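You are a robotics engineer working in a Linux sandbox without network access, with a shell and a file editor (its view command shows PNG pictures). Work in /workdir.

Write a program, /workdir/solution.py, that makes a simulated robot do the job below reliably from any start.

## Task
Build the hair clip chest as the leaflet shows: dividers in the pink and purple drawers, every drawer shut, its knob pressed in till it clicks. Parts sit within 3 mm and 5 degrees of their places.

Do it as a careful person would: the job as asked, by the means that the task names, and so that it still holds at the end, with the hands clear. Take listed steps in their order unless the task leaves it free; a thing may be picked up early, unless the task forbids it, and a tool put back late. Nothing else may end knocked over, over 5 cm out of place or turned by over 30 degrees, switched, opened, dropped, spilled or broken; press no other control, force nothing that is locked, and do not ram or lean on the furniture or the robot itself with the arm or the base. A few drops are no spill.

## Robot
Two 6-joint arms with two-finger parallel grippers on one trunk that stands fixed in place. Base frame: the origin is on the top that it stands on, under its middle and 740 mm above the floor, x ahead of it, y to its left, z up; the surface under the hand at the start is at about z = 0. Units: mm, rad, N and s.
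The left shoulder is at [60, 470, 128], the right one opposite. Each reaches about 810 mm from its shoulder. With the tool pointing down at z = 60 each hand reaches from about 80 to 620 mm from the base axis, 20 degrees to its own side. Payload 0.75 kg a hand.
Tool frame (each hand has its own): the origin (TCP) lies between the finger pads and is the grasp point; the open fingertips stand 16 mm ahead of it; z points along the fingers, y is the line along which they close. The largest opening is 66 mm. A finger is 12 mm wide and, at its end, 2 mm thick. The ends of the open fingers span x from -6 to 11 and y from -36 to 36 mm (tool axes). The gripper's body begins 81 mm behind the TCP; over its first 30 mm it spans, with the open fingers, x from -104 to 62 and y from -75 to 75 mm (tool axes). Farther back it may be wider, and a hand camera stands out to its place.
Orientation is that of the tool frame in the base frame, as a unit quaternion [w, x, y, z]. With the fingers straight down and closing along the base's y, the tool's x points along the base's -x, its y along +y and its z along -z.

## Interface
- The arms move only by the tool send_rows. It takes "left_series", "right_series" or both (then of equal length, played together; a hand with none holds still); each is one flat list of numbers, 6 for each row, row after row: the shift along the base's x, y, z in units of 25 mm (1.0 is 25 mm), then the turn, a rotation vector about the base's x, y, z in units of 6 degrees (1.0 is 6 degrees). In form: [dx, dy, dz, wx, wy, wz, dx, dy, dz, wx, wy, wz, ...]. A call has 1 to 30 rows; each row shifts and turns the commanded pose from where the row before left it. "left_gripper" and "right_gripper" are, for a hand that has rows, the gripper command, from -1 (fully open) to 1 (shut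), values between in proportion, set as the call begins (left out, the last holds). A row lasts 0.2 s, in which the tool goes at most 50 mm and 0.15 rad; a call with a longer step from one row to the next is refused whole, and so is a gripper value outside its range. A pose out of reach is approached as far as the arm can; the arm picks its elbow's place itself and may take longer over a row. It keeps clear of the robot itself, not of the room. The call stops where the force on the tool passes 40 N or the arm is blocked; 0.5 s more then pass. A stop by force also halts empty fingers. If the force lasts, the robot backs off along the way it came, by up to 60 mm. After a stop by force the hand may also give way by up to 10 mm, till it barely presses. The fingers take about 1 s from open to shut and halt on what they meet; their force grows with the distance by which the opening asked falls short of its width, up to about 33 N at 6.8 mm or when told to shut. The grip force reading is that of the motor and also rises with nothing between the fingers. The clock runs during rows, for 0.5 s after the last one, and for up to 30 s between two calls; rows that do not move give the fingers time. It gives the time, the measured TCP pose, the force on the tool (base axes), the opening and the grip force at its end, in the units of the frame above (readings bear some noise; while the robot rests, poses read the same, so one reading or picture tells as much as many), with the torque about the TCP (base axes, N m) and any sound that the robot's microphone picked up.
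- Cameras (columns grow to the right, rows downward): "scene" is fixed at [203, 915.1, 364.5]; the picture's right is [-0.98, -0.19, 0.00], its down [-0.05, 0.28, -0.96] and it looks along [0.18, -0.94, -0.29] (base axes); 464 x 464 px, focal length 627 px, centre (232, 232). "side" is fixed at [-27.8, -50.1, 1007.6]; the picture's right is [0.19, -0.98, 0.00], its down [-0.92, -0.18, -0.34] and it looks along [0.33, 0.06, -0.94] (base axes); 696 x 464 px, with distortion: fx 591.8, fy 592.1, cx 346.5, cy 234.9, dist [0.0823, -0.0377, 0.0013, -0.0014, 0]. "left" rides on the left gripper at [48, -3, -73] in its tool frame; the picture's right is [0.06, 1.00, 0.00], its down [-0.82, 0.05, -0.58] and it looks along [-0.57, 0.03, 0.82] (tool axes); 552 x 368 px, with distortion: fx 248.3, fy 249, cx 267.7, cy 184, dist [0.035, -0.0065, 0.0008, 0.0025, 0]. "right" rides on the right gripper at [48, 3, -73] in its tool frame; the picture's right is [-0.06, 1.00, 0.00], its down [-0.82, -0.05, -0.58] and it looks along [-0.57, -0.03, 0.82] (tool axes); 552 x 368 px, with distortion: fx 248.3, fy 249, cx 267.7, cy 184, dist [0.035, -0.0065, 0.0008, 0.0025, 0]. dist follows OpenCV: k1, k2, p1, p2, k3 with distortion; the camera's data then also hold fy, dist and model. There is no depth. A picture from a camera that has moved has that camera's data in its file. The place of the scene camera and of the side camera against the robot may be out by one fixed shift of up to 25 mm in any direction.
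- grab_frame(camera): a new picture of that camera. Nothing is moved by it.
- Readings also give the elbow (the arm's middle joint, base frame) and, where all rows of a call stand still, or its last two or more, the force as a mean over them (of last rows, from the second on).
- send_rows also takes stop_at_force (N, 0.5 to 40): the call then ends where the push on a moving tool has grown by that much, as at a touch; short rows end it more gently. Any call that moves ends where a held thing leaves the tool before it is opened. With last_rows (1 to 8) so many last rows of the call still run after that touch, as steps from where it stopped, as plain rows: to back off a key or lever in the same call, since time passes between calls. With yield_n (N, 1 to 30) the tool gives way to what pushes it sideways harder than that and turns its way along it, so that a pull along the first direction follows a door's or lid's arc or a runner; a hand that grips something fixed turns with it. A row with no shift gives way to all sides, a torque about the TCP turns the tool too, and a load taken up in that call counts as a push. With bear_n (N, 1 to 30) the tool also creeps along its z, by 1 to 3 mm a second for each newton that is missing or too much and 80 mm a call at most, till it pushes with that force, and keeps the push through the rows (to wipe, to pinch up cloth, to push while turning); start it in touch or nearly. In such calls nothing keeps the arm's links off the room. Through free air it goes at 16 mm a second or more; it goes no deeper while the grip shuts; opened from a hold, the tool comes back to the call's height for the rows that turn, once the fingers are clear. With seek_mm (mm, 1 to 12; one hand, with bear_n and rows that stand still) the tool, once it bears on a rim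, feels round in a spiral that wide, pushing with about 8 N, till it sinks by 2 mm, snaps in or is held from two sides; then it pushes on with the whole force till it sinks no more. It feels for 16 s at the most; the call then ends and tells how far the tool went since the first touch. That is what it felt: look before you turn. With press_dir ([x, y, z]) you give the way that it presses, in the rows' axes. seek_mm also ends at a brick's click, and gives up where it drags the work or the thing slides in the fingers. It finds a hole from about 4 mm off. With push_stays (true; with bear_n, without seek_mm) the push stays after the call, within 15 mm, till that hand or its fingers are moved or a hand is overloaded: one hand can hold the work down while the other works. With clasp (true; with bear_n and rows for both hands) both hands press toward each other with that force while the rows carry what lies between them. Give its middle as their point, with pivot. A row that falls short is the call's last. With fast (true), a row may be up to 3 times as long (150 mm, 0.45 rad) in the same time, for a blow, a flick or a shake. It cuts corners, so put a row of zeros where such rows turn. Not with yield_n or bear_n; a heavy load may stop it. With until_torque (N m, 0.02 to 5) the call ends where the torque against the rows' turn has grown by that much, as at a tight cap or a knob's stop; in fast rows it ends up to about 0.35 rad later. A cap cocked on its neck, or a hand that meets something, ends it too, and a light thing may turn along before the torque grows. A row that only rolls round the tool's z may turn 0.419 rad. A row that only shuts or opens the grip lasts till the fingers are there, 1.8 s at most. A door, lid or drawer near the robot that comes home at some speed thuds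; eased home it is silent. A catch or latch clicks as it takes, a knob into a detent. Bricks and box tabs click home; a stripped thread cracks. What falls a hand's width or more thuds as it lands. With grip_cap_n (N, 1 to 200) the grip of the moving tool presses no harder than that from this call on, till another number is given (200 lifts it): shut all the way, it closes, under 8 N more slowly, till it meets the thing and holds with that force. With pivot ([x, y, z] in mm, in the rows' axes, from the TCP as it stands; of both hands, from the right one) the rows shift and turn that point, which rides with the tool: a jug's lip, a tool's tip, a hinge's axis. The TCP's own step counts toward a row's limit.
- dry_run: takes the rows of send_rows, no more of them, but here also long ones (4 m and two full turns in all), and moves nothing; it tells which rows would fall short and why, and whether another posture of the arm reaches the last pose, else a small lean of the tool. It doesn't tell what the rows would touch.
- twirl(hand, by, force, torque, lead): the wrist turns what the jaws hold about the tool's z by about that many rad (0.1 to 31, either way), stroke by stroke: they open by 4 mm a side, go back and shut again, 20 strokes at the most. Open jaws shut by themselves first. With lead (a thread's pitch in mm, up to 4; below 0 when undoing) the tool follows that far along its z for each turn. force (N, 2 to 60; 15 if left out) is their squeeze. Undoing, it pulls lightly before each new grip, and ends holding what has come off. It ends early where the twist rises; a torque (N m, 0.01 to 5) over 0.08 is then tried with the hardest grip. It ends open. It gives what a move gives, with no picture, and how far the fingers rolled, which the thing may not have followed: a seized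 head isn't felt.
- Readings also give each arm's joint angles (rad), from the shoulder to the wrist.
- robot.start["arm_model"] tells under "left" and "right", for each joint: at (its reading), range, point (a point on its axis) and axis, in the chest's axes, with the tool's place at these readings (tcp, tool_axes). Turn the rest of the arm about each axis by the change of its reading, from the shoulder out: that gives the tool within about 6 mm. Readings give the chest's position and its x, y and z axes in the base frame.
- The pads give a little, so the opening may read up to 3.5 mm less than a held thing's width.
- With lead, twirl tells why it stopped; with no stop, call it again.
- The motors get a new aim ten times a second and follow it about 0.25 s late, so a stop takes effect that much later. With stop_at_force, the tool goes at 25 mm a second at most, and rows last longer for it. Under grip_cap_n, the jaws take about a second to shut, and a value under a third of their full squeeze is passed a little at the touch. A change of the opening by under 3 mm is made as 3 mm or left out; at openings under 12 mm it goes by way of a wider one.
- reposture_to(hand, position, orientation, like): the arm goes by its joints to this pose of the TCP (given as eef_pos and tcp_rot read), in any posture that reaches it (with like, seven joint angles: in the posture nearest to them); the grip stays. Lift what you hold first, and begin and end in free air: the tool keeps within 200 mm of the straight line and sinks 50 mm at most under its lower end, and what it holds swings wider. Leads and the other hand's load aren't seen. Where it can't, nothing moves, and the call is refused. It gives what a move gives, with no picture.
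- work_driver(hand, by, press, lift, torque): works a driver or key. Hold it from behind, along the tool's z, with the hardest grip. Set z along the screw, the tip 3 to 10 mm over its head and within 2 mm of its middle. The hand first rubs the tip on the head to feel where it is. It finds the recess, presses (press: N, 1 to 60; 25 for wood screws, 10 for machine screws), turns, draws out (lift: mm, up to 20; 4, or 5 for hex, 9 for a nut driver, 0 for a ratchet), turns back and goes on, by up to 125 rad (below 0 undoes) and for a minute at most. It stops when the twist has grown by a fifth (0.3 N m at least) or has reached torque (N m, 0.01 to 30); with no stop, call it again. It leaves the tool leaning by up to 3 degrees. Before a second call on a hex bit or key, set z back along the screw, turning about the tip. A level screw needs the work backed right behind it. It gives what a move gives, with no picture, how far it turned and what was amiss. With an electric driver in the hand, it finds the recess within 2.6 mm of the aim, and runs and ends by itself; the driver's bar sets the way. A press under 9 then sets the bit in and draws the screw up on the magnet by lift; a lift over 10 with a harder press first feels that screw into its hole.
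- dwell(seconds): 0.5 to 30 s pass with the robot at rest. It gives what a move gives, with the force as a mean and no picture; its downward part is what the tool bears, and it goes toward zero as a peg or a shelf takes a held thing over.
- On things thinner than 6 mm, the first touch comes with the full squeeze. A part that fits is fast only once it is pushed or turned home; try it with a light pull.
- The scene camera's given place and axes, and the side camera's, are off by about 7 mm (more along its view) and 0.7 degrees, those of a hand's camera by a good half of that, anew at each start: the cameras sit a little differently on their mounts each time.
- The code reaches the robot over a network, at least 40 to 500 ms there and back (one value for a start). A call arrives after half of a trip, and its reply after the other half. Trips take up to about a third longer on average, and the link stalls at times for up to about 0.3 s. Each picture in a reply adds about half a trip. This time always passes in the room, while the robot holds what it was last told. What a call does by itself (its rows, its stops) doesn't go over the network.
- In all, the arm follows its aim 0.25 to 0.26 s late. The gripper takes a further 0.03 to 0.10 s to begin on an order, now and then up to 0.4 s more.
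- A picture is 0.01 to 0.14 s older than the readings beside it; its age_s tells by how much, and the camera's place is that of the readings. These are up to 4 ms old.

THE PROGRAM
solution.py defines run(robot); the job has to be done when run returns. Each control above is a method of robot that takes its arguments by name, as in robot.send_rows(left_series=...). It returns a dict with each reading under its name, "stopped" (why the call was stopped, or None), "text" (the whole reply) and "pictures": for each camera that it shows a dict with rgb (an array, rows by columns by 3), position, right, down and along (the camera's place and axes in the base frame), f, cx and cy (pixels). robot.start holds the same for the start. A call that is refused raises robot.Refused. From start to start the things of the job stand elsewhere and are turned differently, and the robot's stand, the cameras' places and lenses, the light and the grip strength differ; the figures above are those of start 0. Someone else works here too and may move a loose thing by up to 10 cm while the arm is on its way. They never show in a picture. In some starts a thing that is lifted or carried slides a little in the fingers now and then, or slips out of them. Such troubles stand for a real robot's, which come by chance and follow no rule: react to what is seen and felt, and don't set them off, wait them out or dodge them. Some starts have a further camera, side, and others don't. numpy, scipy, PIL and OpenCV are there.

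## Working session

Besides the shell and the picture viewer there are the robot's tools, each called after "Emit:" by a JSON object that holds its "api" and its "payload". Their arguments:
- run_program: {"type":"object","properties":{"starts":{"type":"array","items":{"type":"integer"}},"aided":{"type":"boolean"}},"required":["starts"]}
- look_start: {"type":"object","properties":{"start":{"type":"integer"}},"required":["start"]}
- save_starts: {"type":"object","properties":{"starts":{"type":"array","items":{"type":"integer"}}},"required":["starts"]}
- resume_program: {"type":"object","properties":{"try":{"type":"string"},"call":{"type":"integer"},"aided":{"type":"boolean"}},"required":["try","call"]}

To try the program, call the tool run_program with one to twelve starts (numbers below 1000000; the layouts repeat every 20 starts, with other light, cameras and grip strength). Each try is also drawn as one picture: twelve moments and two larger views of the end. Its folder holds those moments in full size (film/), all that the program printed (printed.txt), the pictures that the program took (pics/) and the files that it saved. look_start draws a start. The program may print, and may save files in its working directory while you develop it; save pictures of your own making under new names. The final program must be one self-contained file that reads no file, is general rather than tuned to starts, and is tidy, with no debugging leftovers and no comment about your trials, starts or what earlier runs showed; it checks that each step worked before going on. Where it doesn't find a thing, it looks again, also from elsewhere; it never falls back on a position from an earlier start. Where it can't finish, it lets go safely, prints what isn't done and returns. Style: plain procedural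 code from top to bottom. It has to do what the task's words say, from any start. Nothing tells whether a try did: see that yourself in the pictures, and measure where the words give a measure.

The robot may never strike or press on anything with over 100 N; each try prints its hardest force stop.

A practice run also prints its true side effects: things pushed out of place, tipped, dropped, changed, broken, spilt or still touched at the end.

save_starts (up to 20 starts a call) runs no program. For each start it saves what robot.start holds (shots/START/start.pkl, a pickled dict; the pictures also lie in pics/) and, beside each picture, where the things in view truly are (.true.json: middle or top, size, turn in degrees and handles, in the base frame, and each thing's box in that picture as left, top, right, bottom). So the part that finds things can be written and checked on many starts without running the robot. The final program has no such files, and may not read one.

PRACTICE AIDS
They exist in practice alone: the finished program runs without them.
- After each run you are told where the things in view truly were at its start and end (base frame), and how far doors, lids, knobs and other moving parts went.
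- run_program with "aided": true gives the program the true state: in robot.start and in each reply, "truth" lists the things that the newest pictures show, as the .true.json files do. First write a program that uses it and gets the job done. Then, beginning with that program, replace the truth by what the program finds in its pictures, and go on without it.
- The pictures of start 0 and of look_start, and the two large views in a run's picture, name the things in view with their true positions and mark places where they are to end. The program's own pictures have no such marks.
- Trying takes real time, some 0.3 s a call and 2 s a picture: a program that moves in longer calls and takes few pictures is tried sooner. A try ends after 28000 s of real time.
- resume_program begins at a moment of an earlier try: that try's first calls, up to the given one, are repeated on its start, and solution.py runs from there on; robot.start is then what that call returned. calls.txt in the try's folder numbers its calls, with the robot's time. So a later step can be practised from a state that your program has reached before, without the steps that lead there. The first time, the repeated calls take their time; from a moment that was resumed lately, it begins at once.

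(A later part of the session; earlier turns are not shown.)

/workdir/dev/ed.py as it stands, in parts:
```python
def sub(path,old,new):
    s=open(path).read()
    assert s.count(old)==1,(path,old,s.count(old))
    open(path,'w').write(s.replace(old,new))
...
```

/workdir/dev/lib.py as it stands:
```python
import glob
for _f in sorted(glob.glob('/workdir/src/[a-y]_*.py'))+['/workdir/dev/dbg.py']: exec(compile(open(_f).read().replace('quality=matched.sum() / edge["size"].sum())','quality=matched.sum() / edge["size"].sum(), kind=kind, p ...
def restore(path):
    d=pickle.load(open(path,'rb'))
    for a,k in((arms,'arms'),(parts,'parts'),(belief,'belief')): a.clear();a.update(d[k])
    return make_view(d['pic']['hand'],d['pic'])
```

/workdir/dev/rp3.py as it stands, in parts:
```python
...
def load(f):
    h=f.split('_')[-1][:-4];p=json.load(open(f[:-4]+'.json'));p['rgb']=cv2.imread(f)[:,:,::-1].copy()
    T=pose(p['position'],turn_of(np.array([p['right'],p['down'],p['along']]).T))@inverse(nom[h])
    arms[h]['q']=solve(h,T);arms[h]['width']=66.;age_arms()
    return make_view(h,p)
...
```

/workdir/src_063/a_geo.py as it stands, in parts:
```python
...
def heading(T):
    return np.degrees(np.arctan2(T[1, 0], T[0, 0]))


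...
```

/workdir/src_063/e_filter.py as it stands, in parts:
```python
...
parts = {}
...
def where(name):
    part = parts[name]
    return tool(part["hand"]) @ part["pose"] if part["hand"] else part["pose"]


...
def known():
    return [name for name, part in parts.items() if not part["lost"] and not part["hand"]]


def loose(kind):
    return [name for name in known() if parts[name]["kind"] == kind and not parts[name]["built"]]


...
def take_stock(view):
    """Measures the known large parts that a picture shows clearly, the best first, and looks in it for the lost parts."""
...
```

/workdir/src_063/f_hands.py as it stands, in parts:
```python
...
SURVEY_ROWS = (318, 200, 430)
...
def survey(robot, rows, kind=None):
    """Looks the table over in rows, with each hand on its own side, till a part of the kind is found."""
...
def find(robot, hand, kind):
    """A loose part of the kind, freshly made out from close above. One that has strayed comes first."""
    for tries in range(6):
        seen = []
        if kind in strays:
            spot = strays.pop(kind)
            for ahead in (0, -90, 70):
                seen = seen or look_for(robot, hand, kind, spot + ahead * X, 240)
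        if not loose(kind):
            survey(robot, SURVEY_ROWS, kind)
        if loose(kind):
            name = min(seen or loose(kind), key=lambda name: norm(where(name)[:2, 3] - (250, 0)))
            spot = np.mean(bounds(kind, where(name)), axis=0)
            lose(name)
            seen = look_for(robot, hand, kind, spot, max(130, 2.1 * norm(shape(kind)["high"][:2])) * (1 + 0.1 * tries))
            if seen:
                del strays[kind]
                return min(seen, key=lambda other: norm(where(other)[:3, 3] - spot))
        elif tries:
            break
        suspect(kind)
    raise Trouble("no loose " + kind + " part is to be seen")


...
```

View /workdir/v/a.jpg

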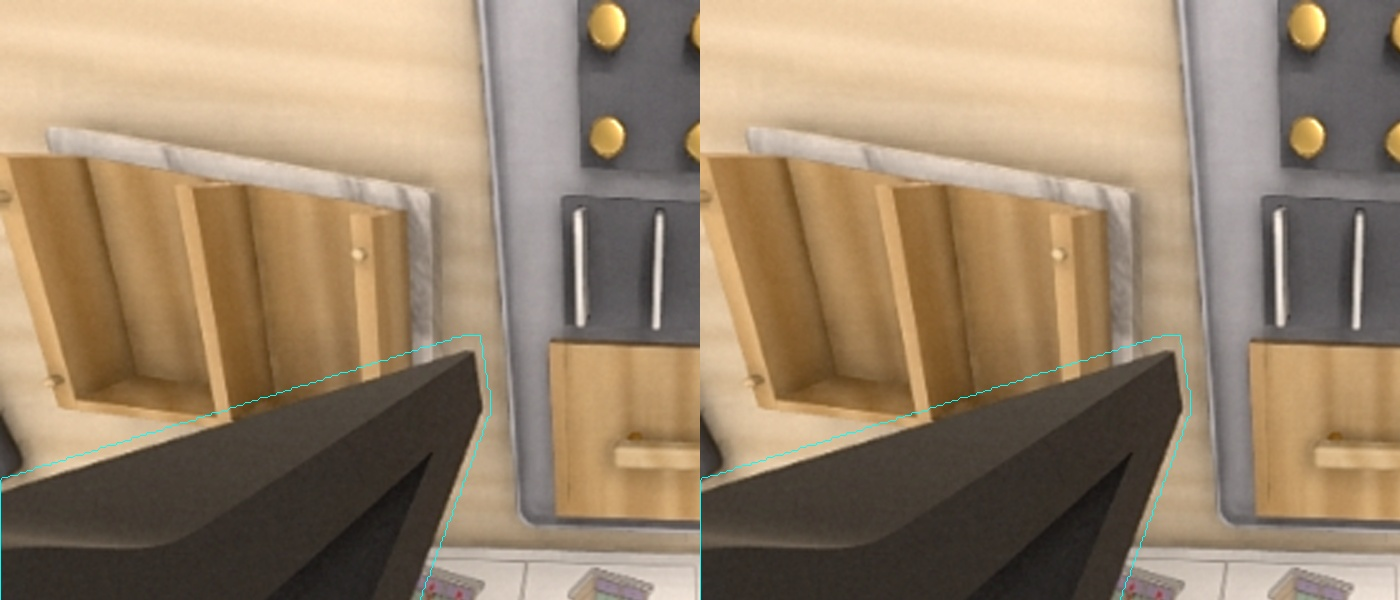

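```bash
cd /workdir && sed -n '/^def place_base/,/^def seat_on/p' src/g_steps.py; sed -n '/^def put_on/,/^def check_on/p' src/g_steps.py; sed -n '/^def fetch/,/^def holding/p;/^def recover/,$p' src/f_hands.py; cat dev/ed.py; ls runs | cut -d_ -f1 | uniq -c | tail -22 | tr '\n' ' '; for r in 046 049 064; do ls runs/${r}_*/0006.pkl 2>/dev/null | wc -l; done; ls runs/064_start172 | head -20 | tr '\n' ' '; df -h /workdir | tail -1
```

```text
def place_base(robot):
    """Brings the base to where both arms reach it, with its front toward the robot."""
    find(robot, "left", "base")
    view = look_down(robot, "right", where("base")[:3, 3], 230)
    if view:
        sight(view, "base")
    for _ in range(3):
        spot = chest_spot()[0]
        slide_base(robot, *plan_base())
        log('  base end', offset("base", spot), where("base")[:3, 3], heading(where("base")))
        if norm(offset("base", spot)) < 14 and abs(wrap(heading(where("base")) - heading(spot))) < 8:
            break
    else:
        raise Trouble("the base does not follow")
    parts["base"]["built"] = True
    # The plinth tells the base from a tier, but its edges are too soft for fine work.
    edges = shape("base")["edges"]
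    shape("base")["edges"] = edges[edges[:, 2] > PLINTH + 0.1]


def seat_on(storey):
def put_on(robot, kind, storey):
    """Presses a tier or the top onto the pegs of the storey below, while the other hand's camera watches."""
    hand = "left"

    def at(z):
        return where(storey) @ seat_on(storey) @ shift(z=z)

    name = fetch(robot, hand, kind, at(0))
    watch_seam(robot, storey)
    travel(robot, hand, holding(name, at(30)))
    must_see(robot, hand, name)
    must_see(robot, "right", storey, name)
    arms[hand]["way_out"] = [holding(name, at(22))]
    move(robot, hand, holding(name, at(22)), holding(name, at(11)), pace=6)
    work_in(robot, hand, name, lambda: at(6), -Z, [storey, name], eye="right", push=3, depth=3, force=14)
    bear(robot, hand, arms[hand]["q"], -8 * Z, -18 * Z)
    bear(robot, hand, arms[hand]["q"], -18 * Z, -2 * Z)
    sight_all(robot, "right", storey, name)
    log('  home', offset(name, at(0)), turn_of(inverse(at(0)) @ where(name)) * 57.3, gap_under(name, storey))
    if gap_under(name, storey) > 2.5:
        raise Trouble(name + " does not go down")
    set_grip(robot, hand, 30)
    attach(name, storey, seat_on(storey), sigmas(0.3, 0.25))
    arms[hand]["way_out"] = []
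    return name


def check_on(robot, name, storey):
def fetch(robot, hand, kind, *places):
    """Finds a part of the kind that is to go to the places, picks it up and lifts it clear, unless the hand holds one."""
    options, width, opening = GRIPS[kind]
    for other in arms:
        if held(other) and (other != hand or not any((G == parts[held(hand)]["grasp"]).all() for G, _ in options)):
            set_down(robot, other)
    for _ in range(4):
        if held(hand):
            return held(hand)
        name = find(robot, hand, kind)
        G = choose_grasp([hand], name, options, *places)[1]
        try:
            if G is None:
                raise Blocked("there is no room for the hand at " + name)
            pick(robot, hand, name, G, width, opening)
        except Blocked:
            shift_aside(robot, name)
    if not held(hand):
        raise Trouble("no " + kind + " part can be taken")
    return held(hand)


def holding(name, place):
def recover(robot, afresh):
    """After trouble: backs both hands out, trusts the filter less, and puts held parts down to begin afresh."""
    for hand in arms:
        distrust(hand, 0.003)
    for action in (back_out, set_down) if afresh else (back_out,):
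        for hand in arms:
            try:
                if action is back_out or (held(hand) and parts[held(hand)]["kind"] != "divider"):
                    action(robot, hand)
            except (Trouble, robot.Refused) as trouble:
                print("Trouble:", trouble)
def sub(path,old,new):
    s=open(path).read()
    assert s.count(old)==1,(path,old,s.count(old))
    open(path,'w').write(s.replace(old,new))
def block(path,start,end,new):
    s=open(path).read();i=s.index(start);j=s.index(end,i+1) if end else len(s)
    open(path,'w').write(s[:i]+new+s[j:])
A,B,C,D,E,F,G=['/workdir/src/'+n+'.py' for n in 'a_geo b_arm c_model d_vis e_filter f_hands g_steps'.split()]
     12 042       1 043       1 044       1 045      12 046      12 047       6 049       5 050       4 051       1 053       1 054       1 055       5 056       3 057       6 058      12 059       2 060       1 061       2 062       2 063      12 064      12 065 12
6
12
0006.jpg 0006.pkl 0008.jpg 0008.pkl 0010.jpg 0010.pkl 0013.jpg 0013.pkl 0015.jpg 0015.pkl 0017.jpg 0017.pkl 0020.jpg 0020.pkl 0023.jpg 0023.pkl 0026.jpg 0026.pkl 0029.jpg 0029.pkl /dev/vda        252G   22G   60G  27% /
```

```bash
cd /workdir && rm -rf src_065 && cp -r src src_065 && python3 - <<'E'
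exec(open('dev/ed.py').read())
sub(F,'''        if not loose(kind):
            survey(robot, SURVEY_ROWS, kind)
''','''        if not loose(kind):
            # The base may have passed for a tier while it was unsure how high things stand.
            for name in loose("tier") if kind == "base" else []:
                parts[name]["lost"] = True
            survey(robot, SURVEY_ROWS, kind)
''')
E
cat > dev/rp5.py <<'E'
__name__='x'
exec(open('/workdir/dev/rp3.py').read())
fs=sorted(glob.glob('/workdir/runs/065_start191/pics/*.png'))[4:]
log=lambda *a:None
def show(f): print(os.path.basename(f),{n:(where(n)[:3,3].round(0),round(heading(where(n)))) for n in known() if parts[n]['kind'] in('base','tier','top')},len(known()))
for f in fs[:6]: take_stock(load(f));show(f)
for n in loose('tier'): parts[n]['lost']=True
print('tiers forgotten')
for f in fs[6:12]: take_stock(load(f));show(f)
E
python3 dev/rp5.py | cut -c1-240
```

```text
{'left': (array([0.07, 0.01]), 90.38886260986328), 'right': (array([0.01, 0.03]), 98.37349700927734)}
left mount off [-2.88 -2.82  0.18 -0.02 -0.02  0.11]
right mount off [ 4.89 -4.81 -1.23  0.1   0.08 -0.01]
008_left.png {'tier 1': (array([389., 383.,   5.]), -89)} 10
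011_left.png {'tier 1': (array([404., 377.,   5.]), -91), 'tier 2': (array([343.,  16.,  11.]), -98), 'top': (array([414., 215.,  -1.]), 89)} 13
014_left.png {'tier 1': (array([392., 377.,   4.]), -92), 'tier 2': (array([329.,  19.,  12.]), -98), 'top': (array([401., 218.,  -0.]), 88)} 14
018_right.png {'tier 1': (array([392., 390.,   4.]), -89), 'tier 2': (array([343.,  32.,  16.]), -96), 'top': (array([407., 233.,   2.]), 91)} 16
021_right.png {'tier 1': (array([392., 389.,   4.]), -89), 'tier 2': (array([343.,  31.,  17.]), -96), 'top': (array([407., 232.,   2.]), 91)} 18
024_right.png {'tier 1': (array([392., 388.,   4.]), -89), 'tier 2': (array([342.,  30.,  17.]), -96), 'top': (array([406., 231.,   2.]), 91)} 19
tiers forgotten
028_left.png {'tier 1': (array([387., 388.,   5.]), -89), 'top': (array([406., 231.,   2.]), 91)} 18
030_left.png {'base': (array([340.,  31.,   0.]), -96), 'tier 1': (array([388., 388.,   3.]), -89), 'tier 2': (array([256., 387.,   3.]), -90), 'top': (array([405., 231.,   2.]), 91)} 20
033_left.png {'base': (array([340.,  31.,   0.]), -96), 'tier 1': (array([388., 388.,   3.]), -89), 'tier 2': (array([256., 387.,   3.]), -90), 'top': (array([405., 231.,   2.]), 91)} 20
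037_right.png {'base': (array([339.,  31.,   0.]), -96), 'tier 1': (array([388., 388.,   3.]), -89), 'tier 2': (array([256., 387.,   3.]), -90), 'top': (array([405., 231.,   3.]), 91)} 20
040_right.png {'base': (array([340.,  31.,  -0.]), -95), 'tier 1': (array([387., 388.,   4.]), -89), 'tier 2': (array([254., 386.,   4.]), -89), 'top': (array([403., 232.,   3.]), 91)} 20
042_right.png {'base': (array([340.,  31.,  -0.]), -95), 'tier 1': (array([387., 388.,   4.]), -89), 'tier 2': (array([254., 387.,   4.]), -89), 'top': (array([403., 232.,   3.]), 91)} 20
```

```bash
cd /workdir && python3 dev/final.py && cp solution.py final_066.py && diff final_065.py solution.py; ls runs | sed 's/.*start//' | sort -n | uniq | awk '$1>=200' | tr '\n' ' '
```

```text
unused top ['run']
2097 lines; longest 125
1313a1314,1316
>             # The base may have passed for a tier while it was unsure how high things stand.
>             for name in loose("tier") if kind == "base" else []:
>                 parts[name]["lost"] = True
200 201 
```

Emit:
{"api": "run_program", "payload": {"starts": [191,202,203,204,205,206,207,208,209,211,222,224]}}

```text
start 191: the program ran to its end; ended at 1265 s after 672 calls; force stops 0; side effects: none; picture: runs/067_start191/film.png
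truly, at the start (base frame, mm): clip chest base middle [338.0, 28.0, 32.0], turned -96.0 degrees; chest tier middle [257.0, 385.0, 27.0], turned -90.0 degrees; chest tier middle [389.0, 385.0, 27.0], turned -90.0 degrees; chest top middle [404.0, 228.0, 22.0], turned -90.0 degrees; purple chest drawer middle [381.0, -267.0, 21.0], turned -87.0 degrees; white drawer divider middle [316.0, 283.0, 19.0], turned 0.0 degrees; purple chest drawer middle [257.0, -188.0, 21.0], turned -87.0 degrees; white drawer divider middle [316.0, 248.0, 19.0], turned 0.0 degrees; green chest drawer middle [266.0, -360.0, 21.0], turned -87.0 degrees; green chest drawer middle [376.0, -182.0, 21.0], turned -87.0 degrees; pink chest drawer middle [261.0, -274.0, 21.0], turned -87.0 degrees; white drawer divider middle [316.0, 213.0, 19.0], turned 0.0 degrees; pink chest drawer middle [386.0, -353.0, 21.0], turned -87.0 degrees; white drawer divider middle [316.0, 178.0, 19.0], turned 0.0 degrees; drawer knob middle [225.0, 270.0, 16.0], turned 90.0 degrees; drawer knob middle [225.0, 230.0, 16.0], turned 90.0 degrees
truly, at the end (base frame, mm): clip chest base middle [343.0, -3.0, 32.0], turned -91.0 degrees; chest tier middle [343.0, -3.0, 80.0], turned -91.0 degrees; chest tier middle [343.0, -3.0, 119.0], turned -91.0 degrees; chest top middle [343.0, -3.0, 153.0], turned -91.0 degrees; purple chest drawer middle [340.0, -34.0, 39.0], turned -91.0 degrees; white drawer divider middle [343.0, -35.0, 118.0], turned 89.0 degrees; purple chest drawer middle [341.0, 28.0, 39.0], turned -91.0 degrees; white drawer divider middle [344.0, 29.0, 118.0], turned -91.0 degrees; green chest drawer middle [340.0, -34.0, 78.0], turned -91.0 degrees; green chest drawer middle [341.0, 29.0, 78.0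], turned -91.0 degrees; pink chest drawer middle [341.0, 29.0, 117.0], turned -91.0 degrees; white drawer divider middle [343.0, -34.0, 40.0], turned -90.0 degrees; pink chest drawer middle [340.0, -34.0, 117.0], turned -91.0 degrees; white drawer divider middle [344.0, 29.0, 40.0], turned 90.0 degrees; drawer knob middle [289.0, 30.0, 117.0], turned 89.0 degrees; drawer knob middle [289.0, 30.0, 78.0], turned 89.0 degrees

start 202: the program ran to its end; ended at 1531 s after 700 calls; force stops 0; side effects: none; picture: runs/067_start202/film.png
truly, at the start (base frame, mm): clip chest base middle [370.0, 22.0, 32.0], turned -113.0 degrees; chest tier middle [307.0, 385.0, 27.0], turned -90.0 degrees; chest tier middle [439.0, 385.0, 27.0], turned -90.0 degrees; chest top middle [454.0, 228.0, 22.0], turned -90.0 degrees; purple chest drawer middle [439.0, -238.0, 21.0], turned -90.0 degrees; white drawer divider middle [366.0, 283.0, 19.0], turned 0.0 degrees; purple chest drawer middle [319.0, -152.0, 21.0], turned -90.0 degrees; white drawer divider middle [366.0, 248.0, 19.0], turned 0.0 degrees; green chest drawer middle [319.0, -324.0, 21.0], turned -90.0 degrees; green chest drawer middle [439.0, -152.0, 21.0], turned -90.0 degrees; pink chest drawer middle [319.0, -238.0, 21.0], turned -90.0 degrees; white drawer divider middle [366.0, 213.0, 19.0], turned 0.0 degrees; pink chest drawer middle [439.0, -324.0, 21.0], turned -90.0 degrees; white drawer divider middle [366.0, 178.0, 19.0], turned 0.0 degrees; drawer knob middle [275.0, 270.0, 16.0], turned 90.0 degrees; drawer knob middle [275.0, 230.0, 16.0], turned 90.0 degrees
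truly, at the end (base frame, mm): clip chest base middle [349.0, -2.0, 32.0], turned -91.0 degrees; chest tier middle [350.0, -1.0, 80.0], turned -91.0 degrees; chest tier middle [350.0, -1.0, 119.0], turned -90.0 degrees; chest top middle [350.0, -1.0, 153.0], turned -90.0 degrees; purple chest drawer middle [347.0, -33.0, 39.0], turned -90.0 degrees; purple chest drawer middle [347.0, 30.0, 39.0], turned -90.0 degrees; white drawer divider middle [351.0, 30.0, 118.0], turned 90.0 degrees; green chest drawer middle [347.0, -33.0, 78.0], turned -91.0 degrees; green chest drawer middle [347.0, 31.0, 78.0], turned -90.0 degrees; pink chest drawer middle [348.0, 31.0, 117.0], turned -90.0 degrees; white drawer divider middle [350.0, -33.0, 40.0], turned -90.0 degrees; pink chest drawer middle [347.0, -33.0, 117.0], turned -90.0 degrees; white drawer divider middle [350.0, 31.0, 40.0], turned 89.0 degrees; drawer knob middle [295.0, -33.0, 117.0], turned 90.0 degrees; drawer knob middle [295.0, -32.0, 78.0], turned 89.0 degrees; drawer knob middle [295.0, -33.0, 39.0], turned -90.0 degrees
Trouble: pink 1 is not where it was

start 203: the program ran to its end; ended at 1420 s after 699 calls; force stops 0; side effects: none; picture: runs/067_start203/film.png
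truly, at the start (base frame, mm): clip chest base middle [403.0, 18.0, 32.0], turned -83.0 degrees; chest tier middle [307.0, 385.0, 27.0], turned -90.0 degrees; chest tier middle [439.0, 385.0, 27.0], turned -90.0 degrees; chest top middle [454.0, 228.0, 22.0], turned -90.0 degrees; purple chest drawer middle [426.0, -240.0, 21.0], turned -95.0 degrees; white drawer divider middle [366.0, 283.0, 19.0], turned 0.0 degrees; purple chest drawer middle [314.0, -144.0, 21.0], turned -95.0 degrees; white drawer divider middle [366.0, 248.0, 19.0], turned 0.0 degrees; green chest drawer middle [299.0, -316.0, 21.0], turned -95.0 degrees; green chest drawer middle [434.0, -155.0, 21.0], turned -95.0 degrees; pink chest drawer middle [307.0, -230.0, 21.0], turned -95.0 degrees; white drawer divider middle [366.0, 213.0, 19.0], turned 0.0 degrees; pink chest drawer middle [419.0, -326.0, 21.0], turned -95.0 degrees; white drawer divider middle [366.0, 178.0, 19.0], turned 0.0 degrees; drawer knob middle [275.0, 270.0, 16.0], turned 90.0 degrees; drawer knob middle [275.0, 230.0, 16.0], turned 90.0 degrees
truly, at the end (base frame, mm): clip chest base middle [349.0, -2.0, 32.0], turned -91.0 degrees; chest tier middle [349.0, -2.0, 80.0], turned -91.0 degrees; chest tier middle [349.0, -2.0, 119.0], turned -91.0 degrees; chest top middle [349.0, -2.0, 153.0], turned -91.0 degrees; purple chest drawer middle [346.0, -33.0, 39.0], turned -91.0 degrees; purple chest drawer middle [347.0, 30.0, 39.0], turned -91.0 degrees; green chest drawer middle [346.0, -33.0, 78.0], turned -91.0 degrees; green chest drawer middle [347.0, 30.0, 78.0], turned -91.0 degrees; pink chest drawer middle [347.0, 30.0, 117.0], turned -91.0 degrees; white drawer divider middle [349.0, -34.0, 40.0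], turned 89.0 degrees; pink chest drawer middle [346.0, -34.0, 117.0], turned -92.0 degrees; white drawer divider middle [350.0, 30.0, 40.0], turned 89.0 degrees; drawer knob middle [294.0, -32.0, 117.0], turned 88.0 degrees; drawer knob middle [294.0, -33.0, 78.0], turned 89.0 degrees; drawer knob middle [294.0, -33.0, 39.0], turned 89.0 degrees; drawer knob middle [295.0, 30.0, 117.0], turned -91.0 degrees
Trouble: pink 1 is not where it was

start 204: the program ran to its end; ended at 1339 s after 689 calls; force stops 0; side effects: none; picture: runs/067_start204/film.png
truly, at the start (base frame, mm): clip chest base middle [401.0, 36.0, 32.0], turned -166.0 degrees; chest tier middle [307.0, 385.0, 27.0], turned -90.0 degrees; chest tier middle [439.0, 385.0, 27.0], turned -90.0 degrees; chest top middle [454.0, 228.0, 22.0], turned -90.0 degrees; purple chest drawer middle [435.0, -258.0, 21.0], turned -88.0 degrees; white drawer divider middle [366.0, 283.0, 19.0], turned 0.0 degrees; purple chest drawer middle [312.0, -176.0, 21.0], turned -88.0 degrees; white drawer divider middle [366.0, 248.0, 19.0], turned 0.0 degrees; green chest drawer middle [318.0, -348.0, 21.0], turned -88.0 degrees; green chest drawer middle [432.0, -172.0, 21.0], turned -88.0 degrees; pink chest drawer middle [315.0, -262.0, 21.0], turned -88.0 degrees; white drawer divider middle [366.0, 213.0, 19.0], turned 0.0 degrees; pink chest drawer middle [438.0, -344.0, 21.0], turned -88.0 degrees; white drawer divider middle [366.0, 178.0, 19.0], turned 0.0 degrees; drawer knob middle [275.0, 270.0, 16.0], turned 90.0 degrees; drawer knob middle [275.0, 230.0, 16.0], turned 90.0 degrees
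truly, at the end (base frame, mm): clip chest base middle [344.0, -1.0, 32.0], turned -90.0 degrees; chest tier middle [344.0, -1.0, 80.0], turned -90.0 degrees; chest tier middle [344.0, -1.0, 119.0], turned -90.0 degrees; chest top middle [345.0, -1.0, 153.0], turned -89.0 degrees; purple chest drawer middle [342.0, -33.0, 39.0], turned -91.0 degrees; purple chest drawer middle [342.0, 30.0, 39.0], turned -90.0 degrees; white drawer divider middle [345.0, 31.0, 118.0], turned 90.0 degrees; green chest drawer middle [342.0, -32.0, 78.0], turned -90.0 degrees; green chest drawer middle [342.0, 31.0, 78.0], turned -90.0 degrees; pink chest drawer middle [342.0, 31.0, 117.0], turned -90.0 degrees; white drawer divider middle [345.0, -33.0, 40.0], turned -91.0 degrees; pink chest drawer middle [342.0, -32.0, 117.0], turned -89.0 degrees; white drawer divider middle [345.0, 31.0, 40.0], turned -90.0 degrees; drawer knob middle [290.0, -33.0, 117.0], turned 91.0 degrees; drawer knob middle [290.0, -32.0, 78.0], turned 90.0 degrees; drawer knob middle [290.0, -32.0, 39.0], turned -91.0 degrees

start 205: the program ran to its end; ended at 1445 s after 701 calls; force stops 0; side effects: none; picture: runs/067_start205/film.png
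truly, at the start (base frame, mm): clip chest base middle [362.0, 29.0, 32.0], turned -142.0 degrees; chest tier middle [307.0, 385.0, 27.0], turned -90.0 degrees; chest tier middle [439.0, 385.0, 27.0], turned -90.0 degrees; chest top middle [454.0, 228.0, 22.0], turned -90.0 degrees; purple chest drawer middle [434.0, -249.0, 21.0], turned -87.0 degrees; white drawer divider middle [366.0, 283.0, 19.0], turned 0.0 degrees; purple chest drawer middle [309.0, -170.0, 21.0], turned -87.0 degrees; white drawer divider middle [366.0, 248.0, 19.0], turned 0.0 degrees; green chest drawer middle [319.0, -342.0, 21.0], turned -87.0 degrees; green chest drawer middle [429.0, -163.0, 21.0], turned -87.0 degrees; pink chest drawer middle [314.0, -256.0, 21.0], turned -87.0 degrees; white drawer divider middle [366.0, 213.0, 19.0], turned 0.0 degrees; pink chest drawer middle [438.0, -335.0, 21.0], turned -87.0 degrees; white drawer divider middle [366.0, 178.0, 19.0], turned 0.0 degrees; drawer knob middle [275.0, 270.0, 16.0], turned 90.0 degrees; drawer knob middle [275.0, 230.0, 16.0], turned 90.0 degrees
truly, at the end (base frame, mm): clip chest base middle [354.0, -2.0, 32.0], turned -91.0 degrees; chest tier middle [354.0, -2.0, 80.0], turned -91.0 degrees; chest tier middle [353.0, -2.0, 119.0], turned -91.0 degrees; chest top middle [353.0, -2.0, 153.0], turned -91.0 degrees; purple chest drawer middle [351.0, -34.0, 39.0], turned -91.0 degrees; white drawer divider middle [355.0, 30.0, 40.0], turned 89.0 degrees; purple chest drawer middle [352.0, 30.0, 39.0], turned -91.0 degrees; white drawer divider middle [354.0, -33.0, 118.0], turned -91.0 degrees; green chest drawer middle [351.0, -33.0, 78.0], turned -91.0 degrees; green chest drawer middle [352.0, 30.0, 78.0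], turned -91.0 degrees; pink chest drawer middle [352.0, 30.0, 117.0], turned -91.0 degrees; white drawer divider middle [355.0, 30.0, 118.0], turned -91.0 degrees; pink chest drawer middle [351.0, -33.0, 117.0], turned -91.0 degrees; drawer knob middle [299.0, -32.0, 117.0], turned 89.0 degrees; drawer knob middle [299.0, -32.0, 78.0], turned -91.0 degrees; drawer knob middle [299.0, -33.0, 39.0], turned -91.0 degrees

start 206: the program ran to its end; ended at 1611 s after 795 calls; force stops 0; side effects: none; picture: runs/067_start206/film.png
truly, at the start (base frame, mm): clip chest base middle [395.0, 9.0, 32.0], turned -95.0 degrees; chest tier middle [307.0, 385.0, 27.0], turned -90.0 degrees; chest tier middle [439.0, 385.0, 27.0], turned -90.0 degrees; chest top middle [454.0, 228.0, 22.0], turned -90.0 degrees; purple chest drawer middle [430.0, -241.0, 21.0], turned -92.0 degrees; white drawer divider middle [366.0, 283.0, 19.0], turned 0.0 degrees; purple chest drawer middle [313.0, -152.0, 21.0], turned -92.0 degrees; white drawer divider middle [366.0, 248.0, 19.0], turned 0.0 degrees; green chest drawer middle [308.0, -324.0, 21.0], turned -92.0 degrees; green chest drawer middle [433.0, -155.0, 21.0], turned -92.0 degrees; pink chest drawer middle [311.0, -238.0, 21.0], turned -92.0 degrees; white drawer divider middle [366.0, 213.0, 19.0], turned 0.0 degrees; pink chest drawer middle [428.0, -327.0, 21.0], turned -92.0 degrees; white drawer divider middle [366.0, 178.0, 19.0], turned 0.0 degrees; drawer knob middle [275.0, 270.0, 16.0], turned 90.0 degrees; drawer knob middle [275.0, 230.0, 16.0], turned 90.0 degrees
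truly, at the end (base frame, mm): clip chest base middle [344.0, 1.0, 32.0], turned -89.0 degrees; chest tier middle [344.0, 2.0, 80.0], turned -89.0 degrees; chest tier middle [345.0, 2.0, 119.0], turned -89.0 degrees; chest top middle [345.0, 2.0, 153.0], turned -89.0 degrees; purple chest drawer middle [342.0, -30.0, 39.0], turned -89.0 degrees; white drawer divider middle [347.0, -30.0, 118.0], turned -88.0 degrees; purple chest drawer middle [341.0, 33.0, 39.0], turned -89.0 degrees; white drawer divider middle [345.0, 34.0, 118.0], turned 92.0 degrees; green chest drawer middle [343.0, -30.0, 78.0], turned -89.0 degrees; green chest drawer middle [341.0, 34.0, 78.0], turned -89.0 degrees; pink chest drawer middle [342.0, 34.0, 117.0], turned -88.0 degrees; white drawer divider middle [345.0, -30.0, 40.0], turned 92.0 degrees; pink chest drawer middle [343.0, -30.0, 117.0], turned -88.0 degrees; white drawer divider middle [344.0, 33.0, 40.0], turned 91.0 degrees; drawer knob middle [291.0, -31.0, 117.0], turned -88.0 degrees; drawer knob middle [291.0, -31.0, 78.0], turned 91.0 degrees

start 207: the program ran to its end; ended at 1383 s after 704 calls; force stops 0; side effects: none; picture: runs/067_start207/film.png
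truly, at the start (base frame, mm): clip chest base middle [382.0, 32.0, 32.0], turned -167.0 degrees; chest tier middle [307.0, 385.0, 27.0], turned -90.0 degrees; chest tier middle [439.0, 385.0, 27.0], turned -90.0 degrees; chest top middle [454.0, 228.0, 22.0], turned -90.0 degrees; purple chest drawer middle [421.0, -236.0, 21.0], turned -91.0 degrees; white drawer divider middle [366.0, 283.0, 19.0], turned 0.0 degrees; purple chest drawer middle [303.0, -148.0, 21.0], turned -91.0 degrees; white drawer divider middle [366.0, 248.0, 19.0], turned 0.0 degrees; green chest drawer middle [300.0, -320.0, 21.0], turned -91.0 degrees; green chest drawer middle [423.0, -150.0, 21.0], turned -91.0 degrees; pink chest drawer middle [301.0, -234.0, 21.0], turned -91.0 degrees; white drawer divider middle [366.0, 213.0, 19.0], turned 0.0 degrees; pink chest drawer middle [420.0, -322.0, 21.0], turned -91.0 degrees; white drawer divider middle [366.0, 178.0, 19.0], turned 0.0 degrees; drawer knob middle [275.0, 270.0, 16.0], turned 90.0 degrees; drawer knob middle [275.0, 230.0, 16.0], turned 90.0 degrees
truly, at the end (base frame, mm): clip chest base middle [346.0, 6.0, 32.0], turned -89.0 degrees; chest tier middle [346.0, 6.0, 80.0], turned -89.0 degrees; chest tier middle [347.0, 6.0, 119.0], turned -89.0 degrees; chest top middle [346.0, 6.0, 153.0], turned -89.0 degrees; purple chest drawer middle [344.0, -26.0, 39.0], turned -89.0 degrees; white drawer divider middle [347.0, -26.0, 118.0], turned -89.0 degrees; purple chest drawer middle [343.0, 37.0, 39.0], turned -90.0 degrees; white drawer divider middle [346.0, 38.0, 118.0], turned -89.0 degrees; green chest drawer middle [344.0, -26.0, 78.0], turned -89.0 degrees; green chest drawer middle [343.0, 37.0, 78.0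], turned -90.0 degrees; pink chest drawer middle [344.0, 37.0, 117.0], turned -89.0 degrees; white drawer divider middle [347.0, -25.0, 40.0], turned 91.0 degrees; pink chest drawer middle [345.0, -25.0, 117.0], turned -89.0 degrees; white drawer divider middle [346.0, 37.0, 40.0], turned 90.0 degrees; drawer knob middle [293.0, -26.0, 117.0], turned 91.0 degrees; drawer knob middle [292.0, -26.0, 78.0], turned 91.0 degrees
Trouble: stopped in row 7 (right hand): the held thing left the tool; the commanded pose is now the measured one

start 208: the program ran to its end; ended at 1816 s after 840 calls; force stops 0; side effects: none; picture: runs/067_start208/film.png
truly, at the start (base frame, mm): clip chest base middle [419.0, 45.0, 32.0], turned -6.0 degrees; chest tier middle [307.0, 385.0, 27.0], turned -90.0 degrees; chest tier middle [439.0, 385.0, 27.0], turned -90.0 degrees; chest top middle [454.0, 228.0, 22.0], turned -90.0 degrees; purple chest drawer middle [430.0, -247.0, 21.0], turned -93.0 degrees; white drawer divider middle [366.0, 283.0, 19.0], turned 0.0 degrees; purple chest drawer middle [314.0, -155.0, 21.0], turned -93.0 degrees; white drawer divider middle [366.0, 248.0, 19.0], turned 0.0 degrees; green chest drawer middle [306.0, -327.0, 21.0], turned -93.0 degrees; green chest drawer middle [434.0, -161.0, 21.0], turned -93.0 degrees; pink chest drawer middle [310.0, -241.0, 21.0], turned -93.0 degrees; white drawer divider middle [366.0, 213.0, 19.0], turned 0.0 degrees; pink chest drawer middle [426.0, -333.0, 21.0], turned -93.0 degrees; white drawer divider middle [366.0, 178.0, 19.0], turned 0.0 degrees; drawer knob middle [275.0, 270.0, 16.0], turned 90.0 degrees; drawer knob middle [275.0, 230.0, 16.0], turned 90.0 degrees
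truly, at the end (base frame, mm): clip chest base middle [347.0, 4.0, 32.0], turned -89.0 degrees; chest tier middle [347.0, 4.0, 80.0], turned -89.0 degrees; chest tier middle [347.0, 4.0, 119.0], turned -89.0 degrees; chest top middle [347.0, 4.0, 153.0], turned -89.0 degrees; purple chest drawer middle [345.0, -28.0, 39.0], turned -89.0 degrees; white drawer divider middle [348.0, -27.0, 118.0], turned 91.0 degrees; purple chest drawer middle [344.0, 36.0, 39.0], turned -89.0 degrees; white drawer divider middle [347.0, 36.0, 118.0], turned 91.0 degrees; green chest drawer middle [345.0, -27.0, 78.0], turned -89.0 degrees; green chest drawer middle [344.0, 36.0, 78.0], turned -89.0 degrees; pink chest drawer middle [345.0, 36.0, 117.0], turned -89.0 degrees; white drawer divider middle [348.0, -28.0, 40.0], turned 92.0 degrees; pink chest drawer middle [345.0, -27.0, 117.0], turned -89.0 degrees; white drawer divider middle [347.0, 36.0, 40.0], turned 91.0 degrees; drawer knob middle [293.0, -28.0, 117.0], turned -89.0 degrees; drawer knob middle [293.0, -28.0, 78.0], turned -89.0 degrees
Trouble: green 2 is not where it was
Trouble: green 2 has not gone in
Trouble: top does not go down
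Trouble: top does not go down

start 209: the program ran to its end; ended at 791 s after 390 calls; force stops 0; side effects: none; picture: runs/067_start209/film.png
truly, at the start (base frame, mm): clip chest base middle [369.0, 22.0, 32.0], turned 36.0 degrees; chest tier middle [306.0, 405.0, 27.0], turned -1.0 degrees; chest tier middle [439.0, 385.0, 27.0], turned -90.0 degrees; chest top middle [454.0, 228.0, 22.0], turned -90.0 degrees; purple chest drawer middle [422.0, -247.0, 21.0], turned -85.0 degrees; white drawer divider middle [366.0, 283.0, 19.0], turned 0.0 degrees; purple chest drawer middle [295.0, -171.0, 21.0], turned -85.0 degrees; white drawer divider middle [366.0, 248.0, 19.0], turned 0.0 degrees; green chest drawer middle [309.0, -343.0, 21.0], turned -85.0 degrees; green chest drawer middle [414.0, -161.0, 21.0], turned -85.0 degrees; pink chest drawer middle [302.0, -257.0, 21.0], turned -85.0 degrees; white drawer divider middle [366.0, 213.0, 19.0], turned 0.0 degrees; pink chest drawer middle [429.0, -333.0, 21.0], turned -85.0 degrees; white drawer divider middle [366.0, 178.0, 19.0], turned 0.0 degrees; drawer knob middle [322.0, 314.0, 12.0], turned 32.0 degrees; drawer knob middle [289.0, 320.0, 12.0], turned 68.0 degrees
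truly, at the end (base frame, mm): clip chest base middle [338.0, -5.0, 32.0], turned -90.0 degrees; chest tier middle [338.0, -4.0, 80.0], turned -90.0 degrees; chest tier middle [338.0, -4.0, 119.0], turned -90.0 degrees; chest top middle [454.0, 228.0, 22.0], turned -90.0 degrees; purple chest drawer middle [335.0, -36.0, 39.0], turned -90.0 degrees; white drawer divider middle [338.0, 27.0, 40.0], turned -90.0 degrees; purple chest drawer middle [335.0, 27.0, 39.0], turned -90.0 degrees; white drawer divider middle [366.0, 248.0, 19.0], turned 0.0 degrees; green chest drawer middle [336.0, -35.0, 78.0], turned -90.0 degrees; green chest drawer middle [336.0, 27.0, 78.0], turned -90.0 degrees; pink chest drawer middle [186.0, -337.0, 17.0], turned -20.0 degrees; white drawer divider middle [338.0, -36.0, 40.0], turned 90.0 degrees; pink chest drawer middle [429.0, -333.0, 21.0], turned -85.0 degrees; white drawer divider middle [366.0, 178.0, 19.0], turned 0.0 degrees; drawer knob middle [322.0, 314.0, 12.0], turned -35.0 degrees; drawer knob middle [289.0, 320.0, 12.0], turned -4.0 degrees
Trouble: green 1 is not where it was
Trouble: stopped in row 11 (right hand): the held thing left the tool; the commanded pose is now the measured one
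Trouble: the arm fell short
Trouble: the arm fell short
Trouble: the arm fell short
Trouble: the arm fell short
Not done: pink drawers, their dividers, top, knobs

start 211: the program ran to its end; ended at 1671 s after 719 calls; force stops 0; side effects: none; picture: runs/067_start211/film.png
truly, at the start (base frame, mm): clip chest base middle [338.0, 28.0, 32.0], turned -96.0 degrees; chest tier middle [257.0, 385.0, 27.0], turned -90.0 degrees; chest tier middle [389.0, 385.0, 27.0], turned -90.0 degrees; chest top middle [404.0, 228.0, 22.0], turned -90.0 degrees; purple chest drawer middle [381.0, -267.0, 21.0], turned -87.0 degrees; white drawer divider middle [316.0, 283.0, 19.0], turned 0.0 degrees; purple chest drawer middle [257.0, -188.0, 21.0], turned -87.0 degrees; white drawer divider middle [316.0, 248.0, 19.0], turned 0.0 degrees; green chest drawer middle [266.0, -360.0, 21.0], turned -87.0 degrees; green chest drawer middle [376.0, -182.0, 21.0], turned -87.0 degrees; pink chest drawer middle [261.0, -274.0, 21.0], turned -87.0 degrees; white drawer divider middle [316.0, 213.0, 19.0], turned 0.0 degrees; pink chest drawer middle [386.0, -353.0, 21.0], turned -87.0 degrees; white drawer divider middle [316.0, 178.0, 19.0], turned 0.0 degrees; drawer knob middle [225.0, 270.0, 16.0], turned 90.0 degrees; drawer knob middle [225.0, 230.0, 16.0], turned 90.0 degrees
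truly, at the end (base frame, mm): clip chest base middle [344.0, -2.0, 32.0], turned -91.0 degrees; chest tier middle [257.0, 385.0, 27.0], turned -90.0 degrees; chest tier middle [344.0, -2.0, 80.0], turned -91.0 degrees; chest top middle [404.0, 228.0, 22.0], turned -90.0 degrees; purple chest drawer middle [341.0, -33.0, 39.0], turned -91.0 degrees; white drawer divider middle [316.0, 283.0, 19.0], turned 0.0 degrees; purple chest drawer middle [341.0, 29.0, 39.0], turned -90.0 degrees; white drawer divider middle [316.0, 248.0, 19.0], turned 0.0 degrees; green chest drawer middle [342.0, -33.0, 78.0], turned -91.0 degrees; green chest drawer middle [342.0, 31.0, 78.0], turned -91.0 degrees; pink chest drawer middle [261.0, -274.0, 21.0], turned -87.0 degrees; pink chest drawer middle [386.0, -353.0, 21.0], turned -87.0 degrees; drawer knob middle [225.0, 270.0, 16.0], turned 90.0 degrees; drawer knob middle [225.0, 230.0, 16.0], turned 90.0 degrees; drawer knob middle [226.0, 190.0, 16.0], turned 90.0 degrees; drawer knob middle [263.0, 270.0, 16.0], turned 90.0 degrees
Trouble: no loose tier part is to be seen
Trouble: no loose tier part is to be seen
Trouble: no loose tier part is to be seen
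Trouble: no loose tier part is to be seen
Trouble: no loose tier part is to be seen
Not done: second tier, pink drawers, their dividers, top, knobs

start 222: the program ran to its end; ended at 1586 s after 853 calls; force stops 0; side effects: none; picture: runs/067_start222/film.png
truly, at the start (base frame, mm): clip chest base middle [370.0, 22.0, 32.0], turned -113.0 degrees; chest tier middle [307.0, 385.0, 27.0], turned -90.0 degrees; chest tier middle [439.0, 385.0, 27.0], turned -90.0 degrees; chest top middle [454.0, 228.0, 22.0], turned -90.0 degrees; purple chest drawer middle [439.0, -238.0, 21.0], turned -90.0 degrees; white drawer divider middle [366.0, 283.0, 19.0], turned 0.0 degrees; purple chest drawer middle [319.0, -152.0, 21.0], turned -90.0 degrees; white drawer divider middle [366.0, 248.0, 19.0], turned 0.0 degrees; green chest drawer middle [319.0, -324.0, 21.0], turned -90.0 degrees; green chest drawer middle [439.0, -152.0, 21.0], turned -90.0 degrees; pink chest drawer middle [319.0, -238.0, 21.0], turned -90.0 degrees; white drawer divider middle [366.0, 213.0, 19.0], turned 0.0 degrees; pink chest drawer middle [439.0, -324.0, 21.0], turned -90.0 degrees; white drawer divider middle [366.0, 178.0, 19.0], turned 0.0 degrees; drawer knob middle [275.0, 270.0, 16.0], turned 90.0 degrees; drawer knob middle [275.0, 230.0, 16.0], turned 90.0 degrees
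truly, at the end (base frame, mm): clip chest base middle [349.0, -2.0, 32.0], turned -91.0 degrees; chest tier middle [350.0, -1.0, 80.0], turned -91.0 degrees; chest tier middle [350.0, -1.0, 119.0], turned -91.0 degrees; chest top middle [350.0, -1.0, 153.0], turned -91.0 degrees; purple chest drawer middle [347.0, -33.0, 39.0], turned -91.0 degrees; white drawer divider middle [350.0, -32.0, 118.0], turned 89.0 degrees; purple chest drawer middle [347.0, 30.0, 39.0], turned -91.0 degrees; green chest drawer middle [347.0, -32.0, 78.0], turned -91.0 degrees; green chest drawer middle [348.0, 31.0, 78.0], turned -91.0 degrees; pink chest drawer middle [348.0, 31.0, 117.0], turned -91.0 degrees; pink chest drawer middle [348.0, -32.0, 117.0], turned -91.0 degrees; drawer knob middle [296.0, -32.0, 117.0], turned 89.0 degrees; drawer knob middle [295.0, -32.0, 78.0], turned -91.0 degrees; drawer knob middle [295.0, -32.0, 39.0], turned -91.0 degrees; drawer knob middle [296.0, 32.0, 117.0], turned -91.0 degrees; drawer knob middle [296.0, 32.0, 78.0], turned 89.0 degrees
Trouble: knob 5 is not in its hole
Trouble: knob 5 does not find its hole

start 224: the program ran to its end; ended at 1443 s after 783 calls; force stops 0; side effects: none; picture: runs/067_start224/film.png
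truly, at the start (base frame, mm): clip chest base middle [401.0, 36.0, 32.0], turned -166.0 degrees; chest tier middle [307.0, 385.0, 27.0], turned -90.0 degrees; chest tier middle [439.0, 385.0, 27.0], turned -90.0 degrees; chest top middle [454.0, 228.0, 22.0], turned -90.0 degrees; purple chest drawer middle [435.0, -258.0, 21.0], turned -88.0 degrees; white drawer divider middle [366.0, 283.0, 19.0], turned 0.0 degrees; purple chest drawer middle [312.0, -176.0, 21.0], turned -88.0 degrees; white drawer divider middle [366.0, 248.0, 19.0], turned 0.0 degrees; green chest drawer middle [318.0, -348.0, 21.0], turned -88.0 degrees; green chest drawer middle [432.0, -172.0, 21.0], turned -88.0 degrees; pink chest drawer middle [315.0, -262.0, 21.0], turned -88.0 degrees; white drawer divider middle [366.0, 213.0, 19.0], turned 0.0 degrees; pink chest drawer middle [438.0, -344.0, 21.0], turned -88.0 degrees; white drawer divider middle [366.0, 178.0, 19.0], turned 0.0 degrees; drawer knob middle [275.0, 270.0, 16.0], turned 90.0 degrees; drawer knob middle [275.0, 230.0, 16.0], turned 90.0 degrees
truly, at the end (base frame, mm): clip chest base middle [341.0, -3.0, 32.0], turned -90.0 degrees; chest tier middle [341.0, -3.0, 80.0], turned -90.0 degrees; chest tier middle [341.0, -2.0, 119.0], turned -90.0 degrees; chest top middle [341.0, -2.0, 153.0], turned -90.0 degrees; purple chest drawer middle [338.0, -35.0, 39.0], turned -91.0 degrees; white drawer divider middle [341.0, -33.0, 118.0], turned 90.0 degrees; purple chest drawer middle [339.0, 29.0, 39.0], turned -90.0 degrees; white drawer divider middle [342.0, 29.0, 40.0], turned -91.0 degrees; green chest drawer middle [339.0, -34.0, 78.0], turned -90.0 degrees; green chest drawer middle [339.0, 29.0, 78.0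], turned -90.0 degrees; pink chest drawer middle [339.0, 30.0, 117.0], turned -90.0 degrees; white drawer divider middle [342.0, -34.0, 40.0], turned -91.0 degrees; pink chest drawer middle [338.0, -34.0, 117.0], turned -90.0 degrees; white drawer divider middle [341.0, 30.0, 118.0], turned 90.0 degrees; drawer knob middle [286.0, -33.0, 117.0], turned 90.0 degrees; drawer knob middle [287.0, -34.0, 78.0], turned -90.0 degrees
```

```bash
cd /workdir; python3 - <<'E'
import json,glob,os,numpy as np
for s,a in((211,290),(209,330)):
    print(s)
    for f in sorted(glob.glob(f'runs/067_start{s}/pics/*.json')):
        n=int(os.path.basename(f).split('_')[0])
        if a<=n<a+100:
            p=json.load(open(f));pos=np.array(p['position']);al=np.array(p['along'])
            print(os.path.basename(f)[:-5],pos.round().astype(int).tolist(),end='; ')
    print()
E
tail -75 runs/067_start209/calls.txt | tr '\n' ';'; grep -v "s send_rows$\|s grab_frame$" runs/067_start209/calls.txt
```

```text
211
291_right [214, -362, 143]; 301_right [157, -33, 193]; 303_right [183, -34, 177]; 310_right [204, -33, 178]; 313_right [255, -34, 176]; 320_right [229, -36, 228]; 324_left [274, 361, 320]; 326_left [271, 207, 319]; 328_left [189, 54, 299]; 332_right [195, -68, 303]; 334_right [277, -218, 321]; 336_right [276, -373, 323]; 339_left [158, 361, 318]; 341_left [152, 209, 321]; 343_left [151, 57, 325]; 347_right [159, -67, 324]; 349_right [159, -216, 322]; 351_right [171, -180, 256]; 354_left [384, 362, 321]; 356_left [383, 210, 321]; 358_left [301, 55, 301]; 362_right [306, -69, 303]; 364_right [307, -219, 296]; 366_right [384, -374, 323]; 369_left [273, 363, 318]; 371_left [272, 210, 321]; 373_left [192, 53, 300]; 376_right [196, -68, 302]; 379_right [275, -218, 319]; 381_right [274,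 -373, 323]; 384_left [157, 362, 319]; 386_left [153, 212, 320]; 388_left [154, 57, 323]; 
209
330_left [352, 385, 289]; 332_left [347, 384, 158]; 335_left [358, 385, 119]; 343_right [118, -115, 177]; 345_left [267, -4, 219]; 346_right [118, -115, 178]; 348_right [118, -115, 178]; 355_right [118, -115, 178]; 359_right [118, -115, 178]; 363_right [238, -259, 230]; 365_right [184, -270, 144]; 367_right [195, -270, 108]; 381_right [213, -240, 316]; 383_right [214, -137, 315]; 385_right [173, -174, 167]; 388_right [211, -396, 172]; 391_right [189, -389, 140]; 399_right [170, -172, 167]; 401_right [212, -394, 173]; 405_right [190, -387, 141]; 414_right [170, -173, 166]; 416_right [211, -393, 173]; 419_right [189, -386, 141]; 428_right [170, -173, 166]; 
316 614.9 s send_rows;317 619.3 s send_rows;318 619.4 s grab_frame;319 623.7 s send_rows;320 623.8 s grab_frame;321 625.9 s send_rows;322 626.0 s grab_frame;323 628.1 s send_rows;324 629.3 s send_rows;325 631.1 s send_rows;326 633.3 s send_rows;327 636.7 s send_rows;328 638.3 s send_rows;329 639.1 s reposture_to;330 640.7 s dwell;331 642.3 s send_rows;332 643.1 s reposture_to;333 645.8 s send_rows;334 648.1 s send_rows;335 648.2 s grab_frame;336 656.5 s send_rows;337 656.6 s grab_frame;338 663.5 s send_rows;339 663.6 s grab_frame;340 677.4 s send_rows;341 677.5 s grab_frame;342 679.4 s send_rows;343 681.4 s send_rows;344 681.5 s grab_frame;345 682.8 s send_rows;346 684.4 s send_rows;347 685.2 s reposture_to;348 687.2 s send_rows;349 688.0 s reposture_to;350 694.3 s send_rows;351 696.1 s send_rows;352 696.1 s grab_frame;353 709.7 s send_rows;354 709.8 s grab_frame;355 711.7 s send_rows;356 713.7 s send_rows;357 713.8 s grab_frame;358 715.1 s send_rows;359 716.7 s send_rows;360 717.5 s reposture_to;361 719.5 s send_rows;362 720.3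 s reposture_to;363 722.5 s send_rows;364 728.6 s send_rows;365 730.2 s send_rows;366 730.2 s grab_frame;367 744.6 s send_rows;368 744.7 s grab_frame;369 746.6 s send_rows;370 748.6 s send_rows;371 748.7 s grab_frame;372 750.0 s send_rows;373 751.6 s send_rows;374 752.4 s reposture_to;375 754.4 s send_rows;376 755.2 s reposture_to;377 761.3 s send_rows;378 762.9 s send_rows;379 763.0 s grab_frame;380 777.5 s send_rows;381 777.6 s grab_frame;382 779.5 s send_rows;383 781.5 s send_rows;384 781.6 s grab_frame;385 783.0 s send_rows;386 784.6 s send_rows;387 785.4 s reposture_to;388 787.4 s send_rows;389 788.2 s reposture_to;390 791.4 s send_rows;1 1.8 s reposture_to
2 2.6 s reposture_to
217 424.7 s reposture_to
219 427.1 s reposture_to
329 639.1 s reposture_to
330 640.7 s dwell
332 643.1 s reposture_to
347 685.2 s reposture_to
349 688.0 s reposture_to
360 717.5 s reposture_to
362 720.3 s reposture_to
374 752.4 s reposture_to
376 755.2 s reposture_to
387 785.4 s reposture_to
389 788.2 s reposture_to
```

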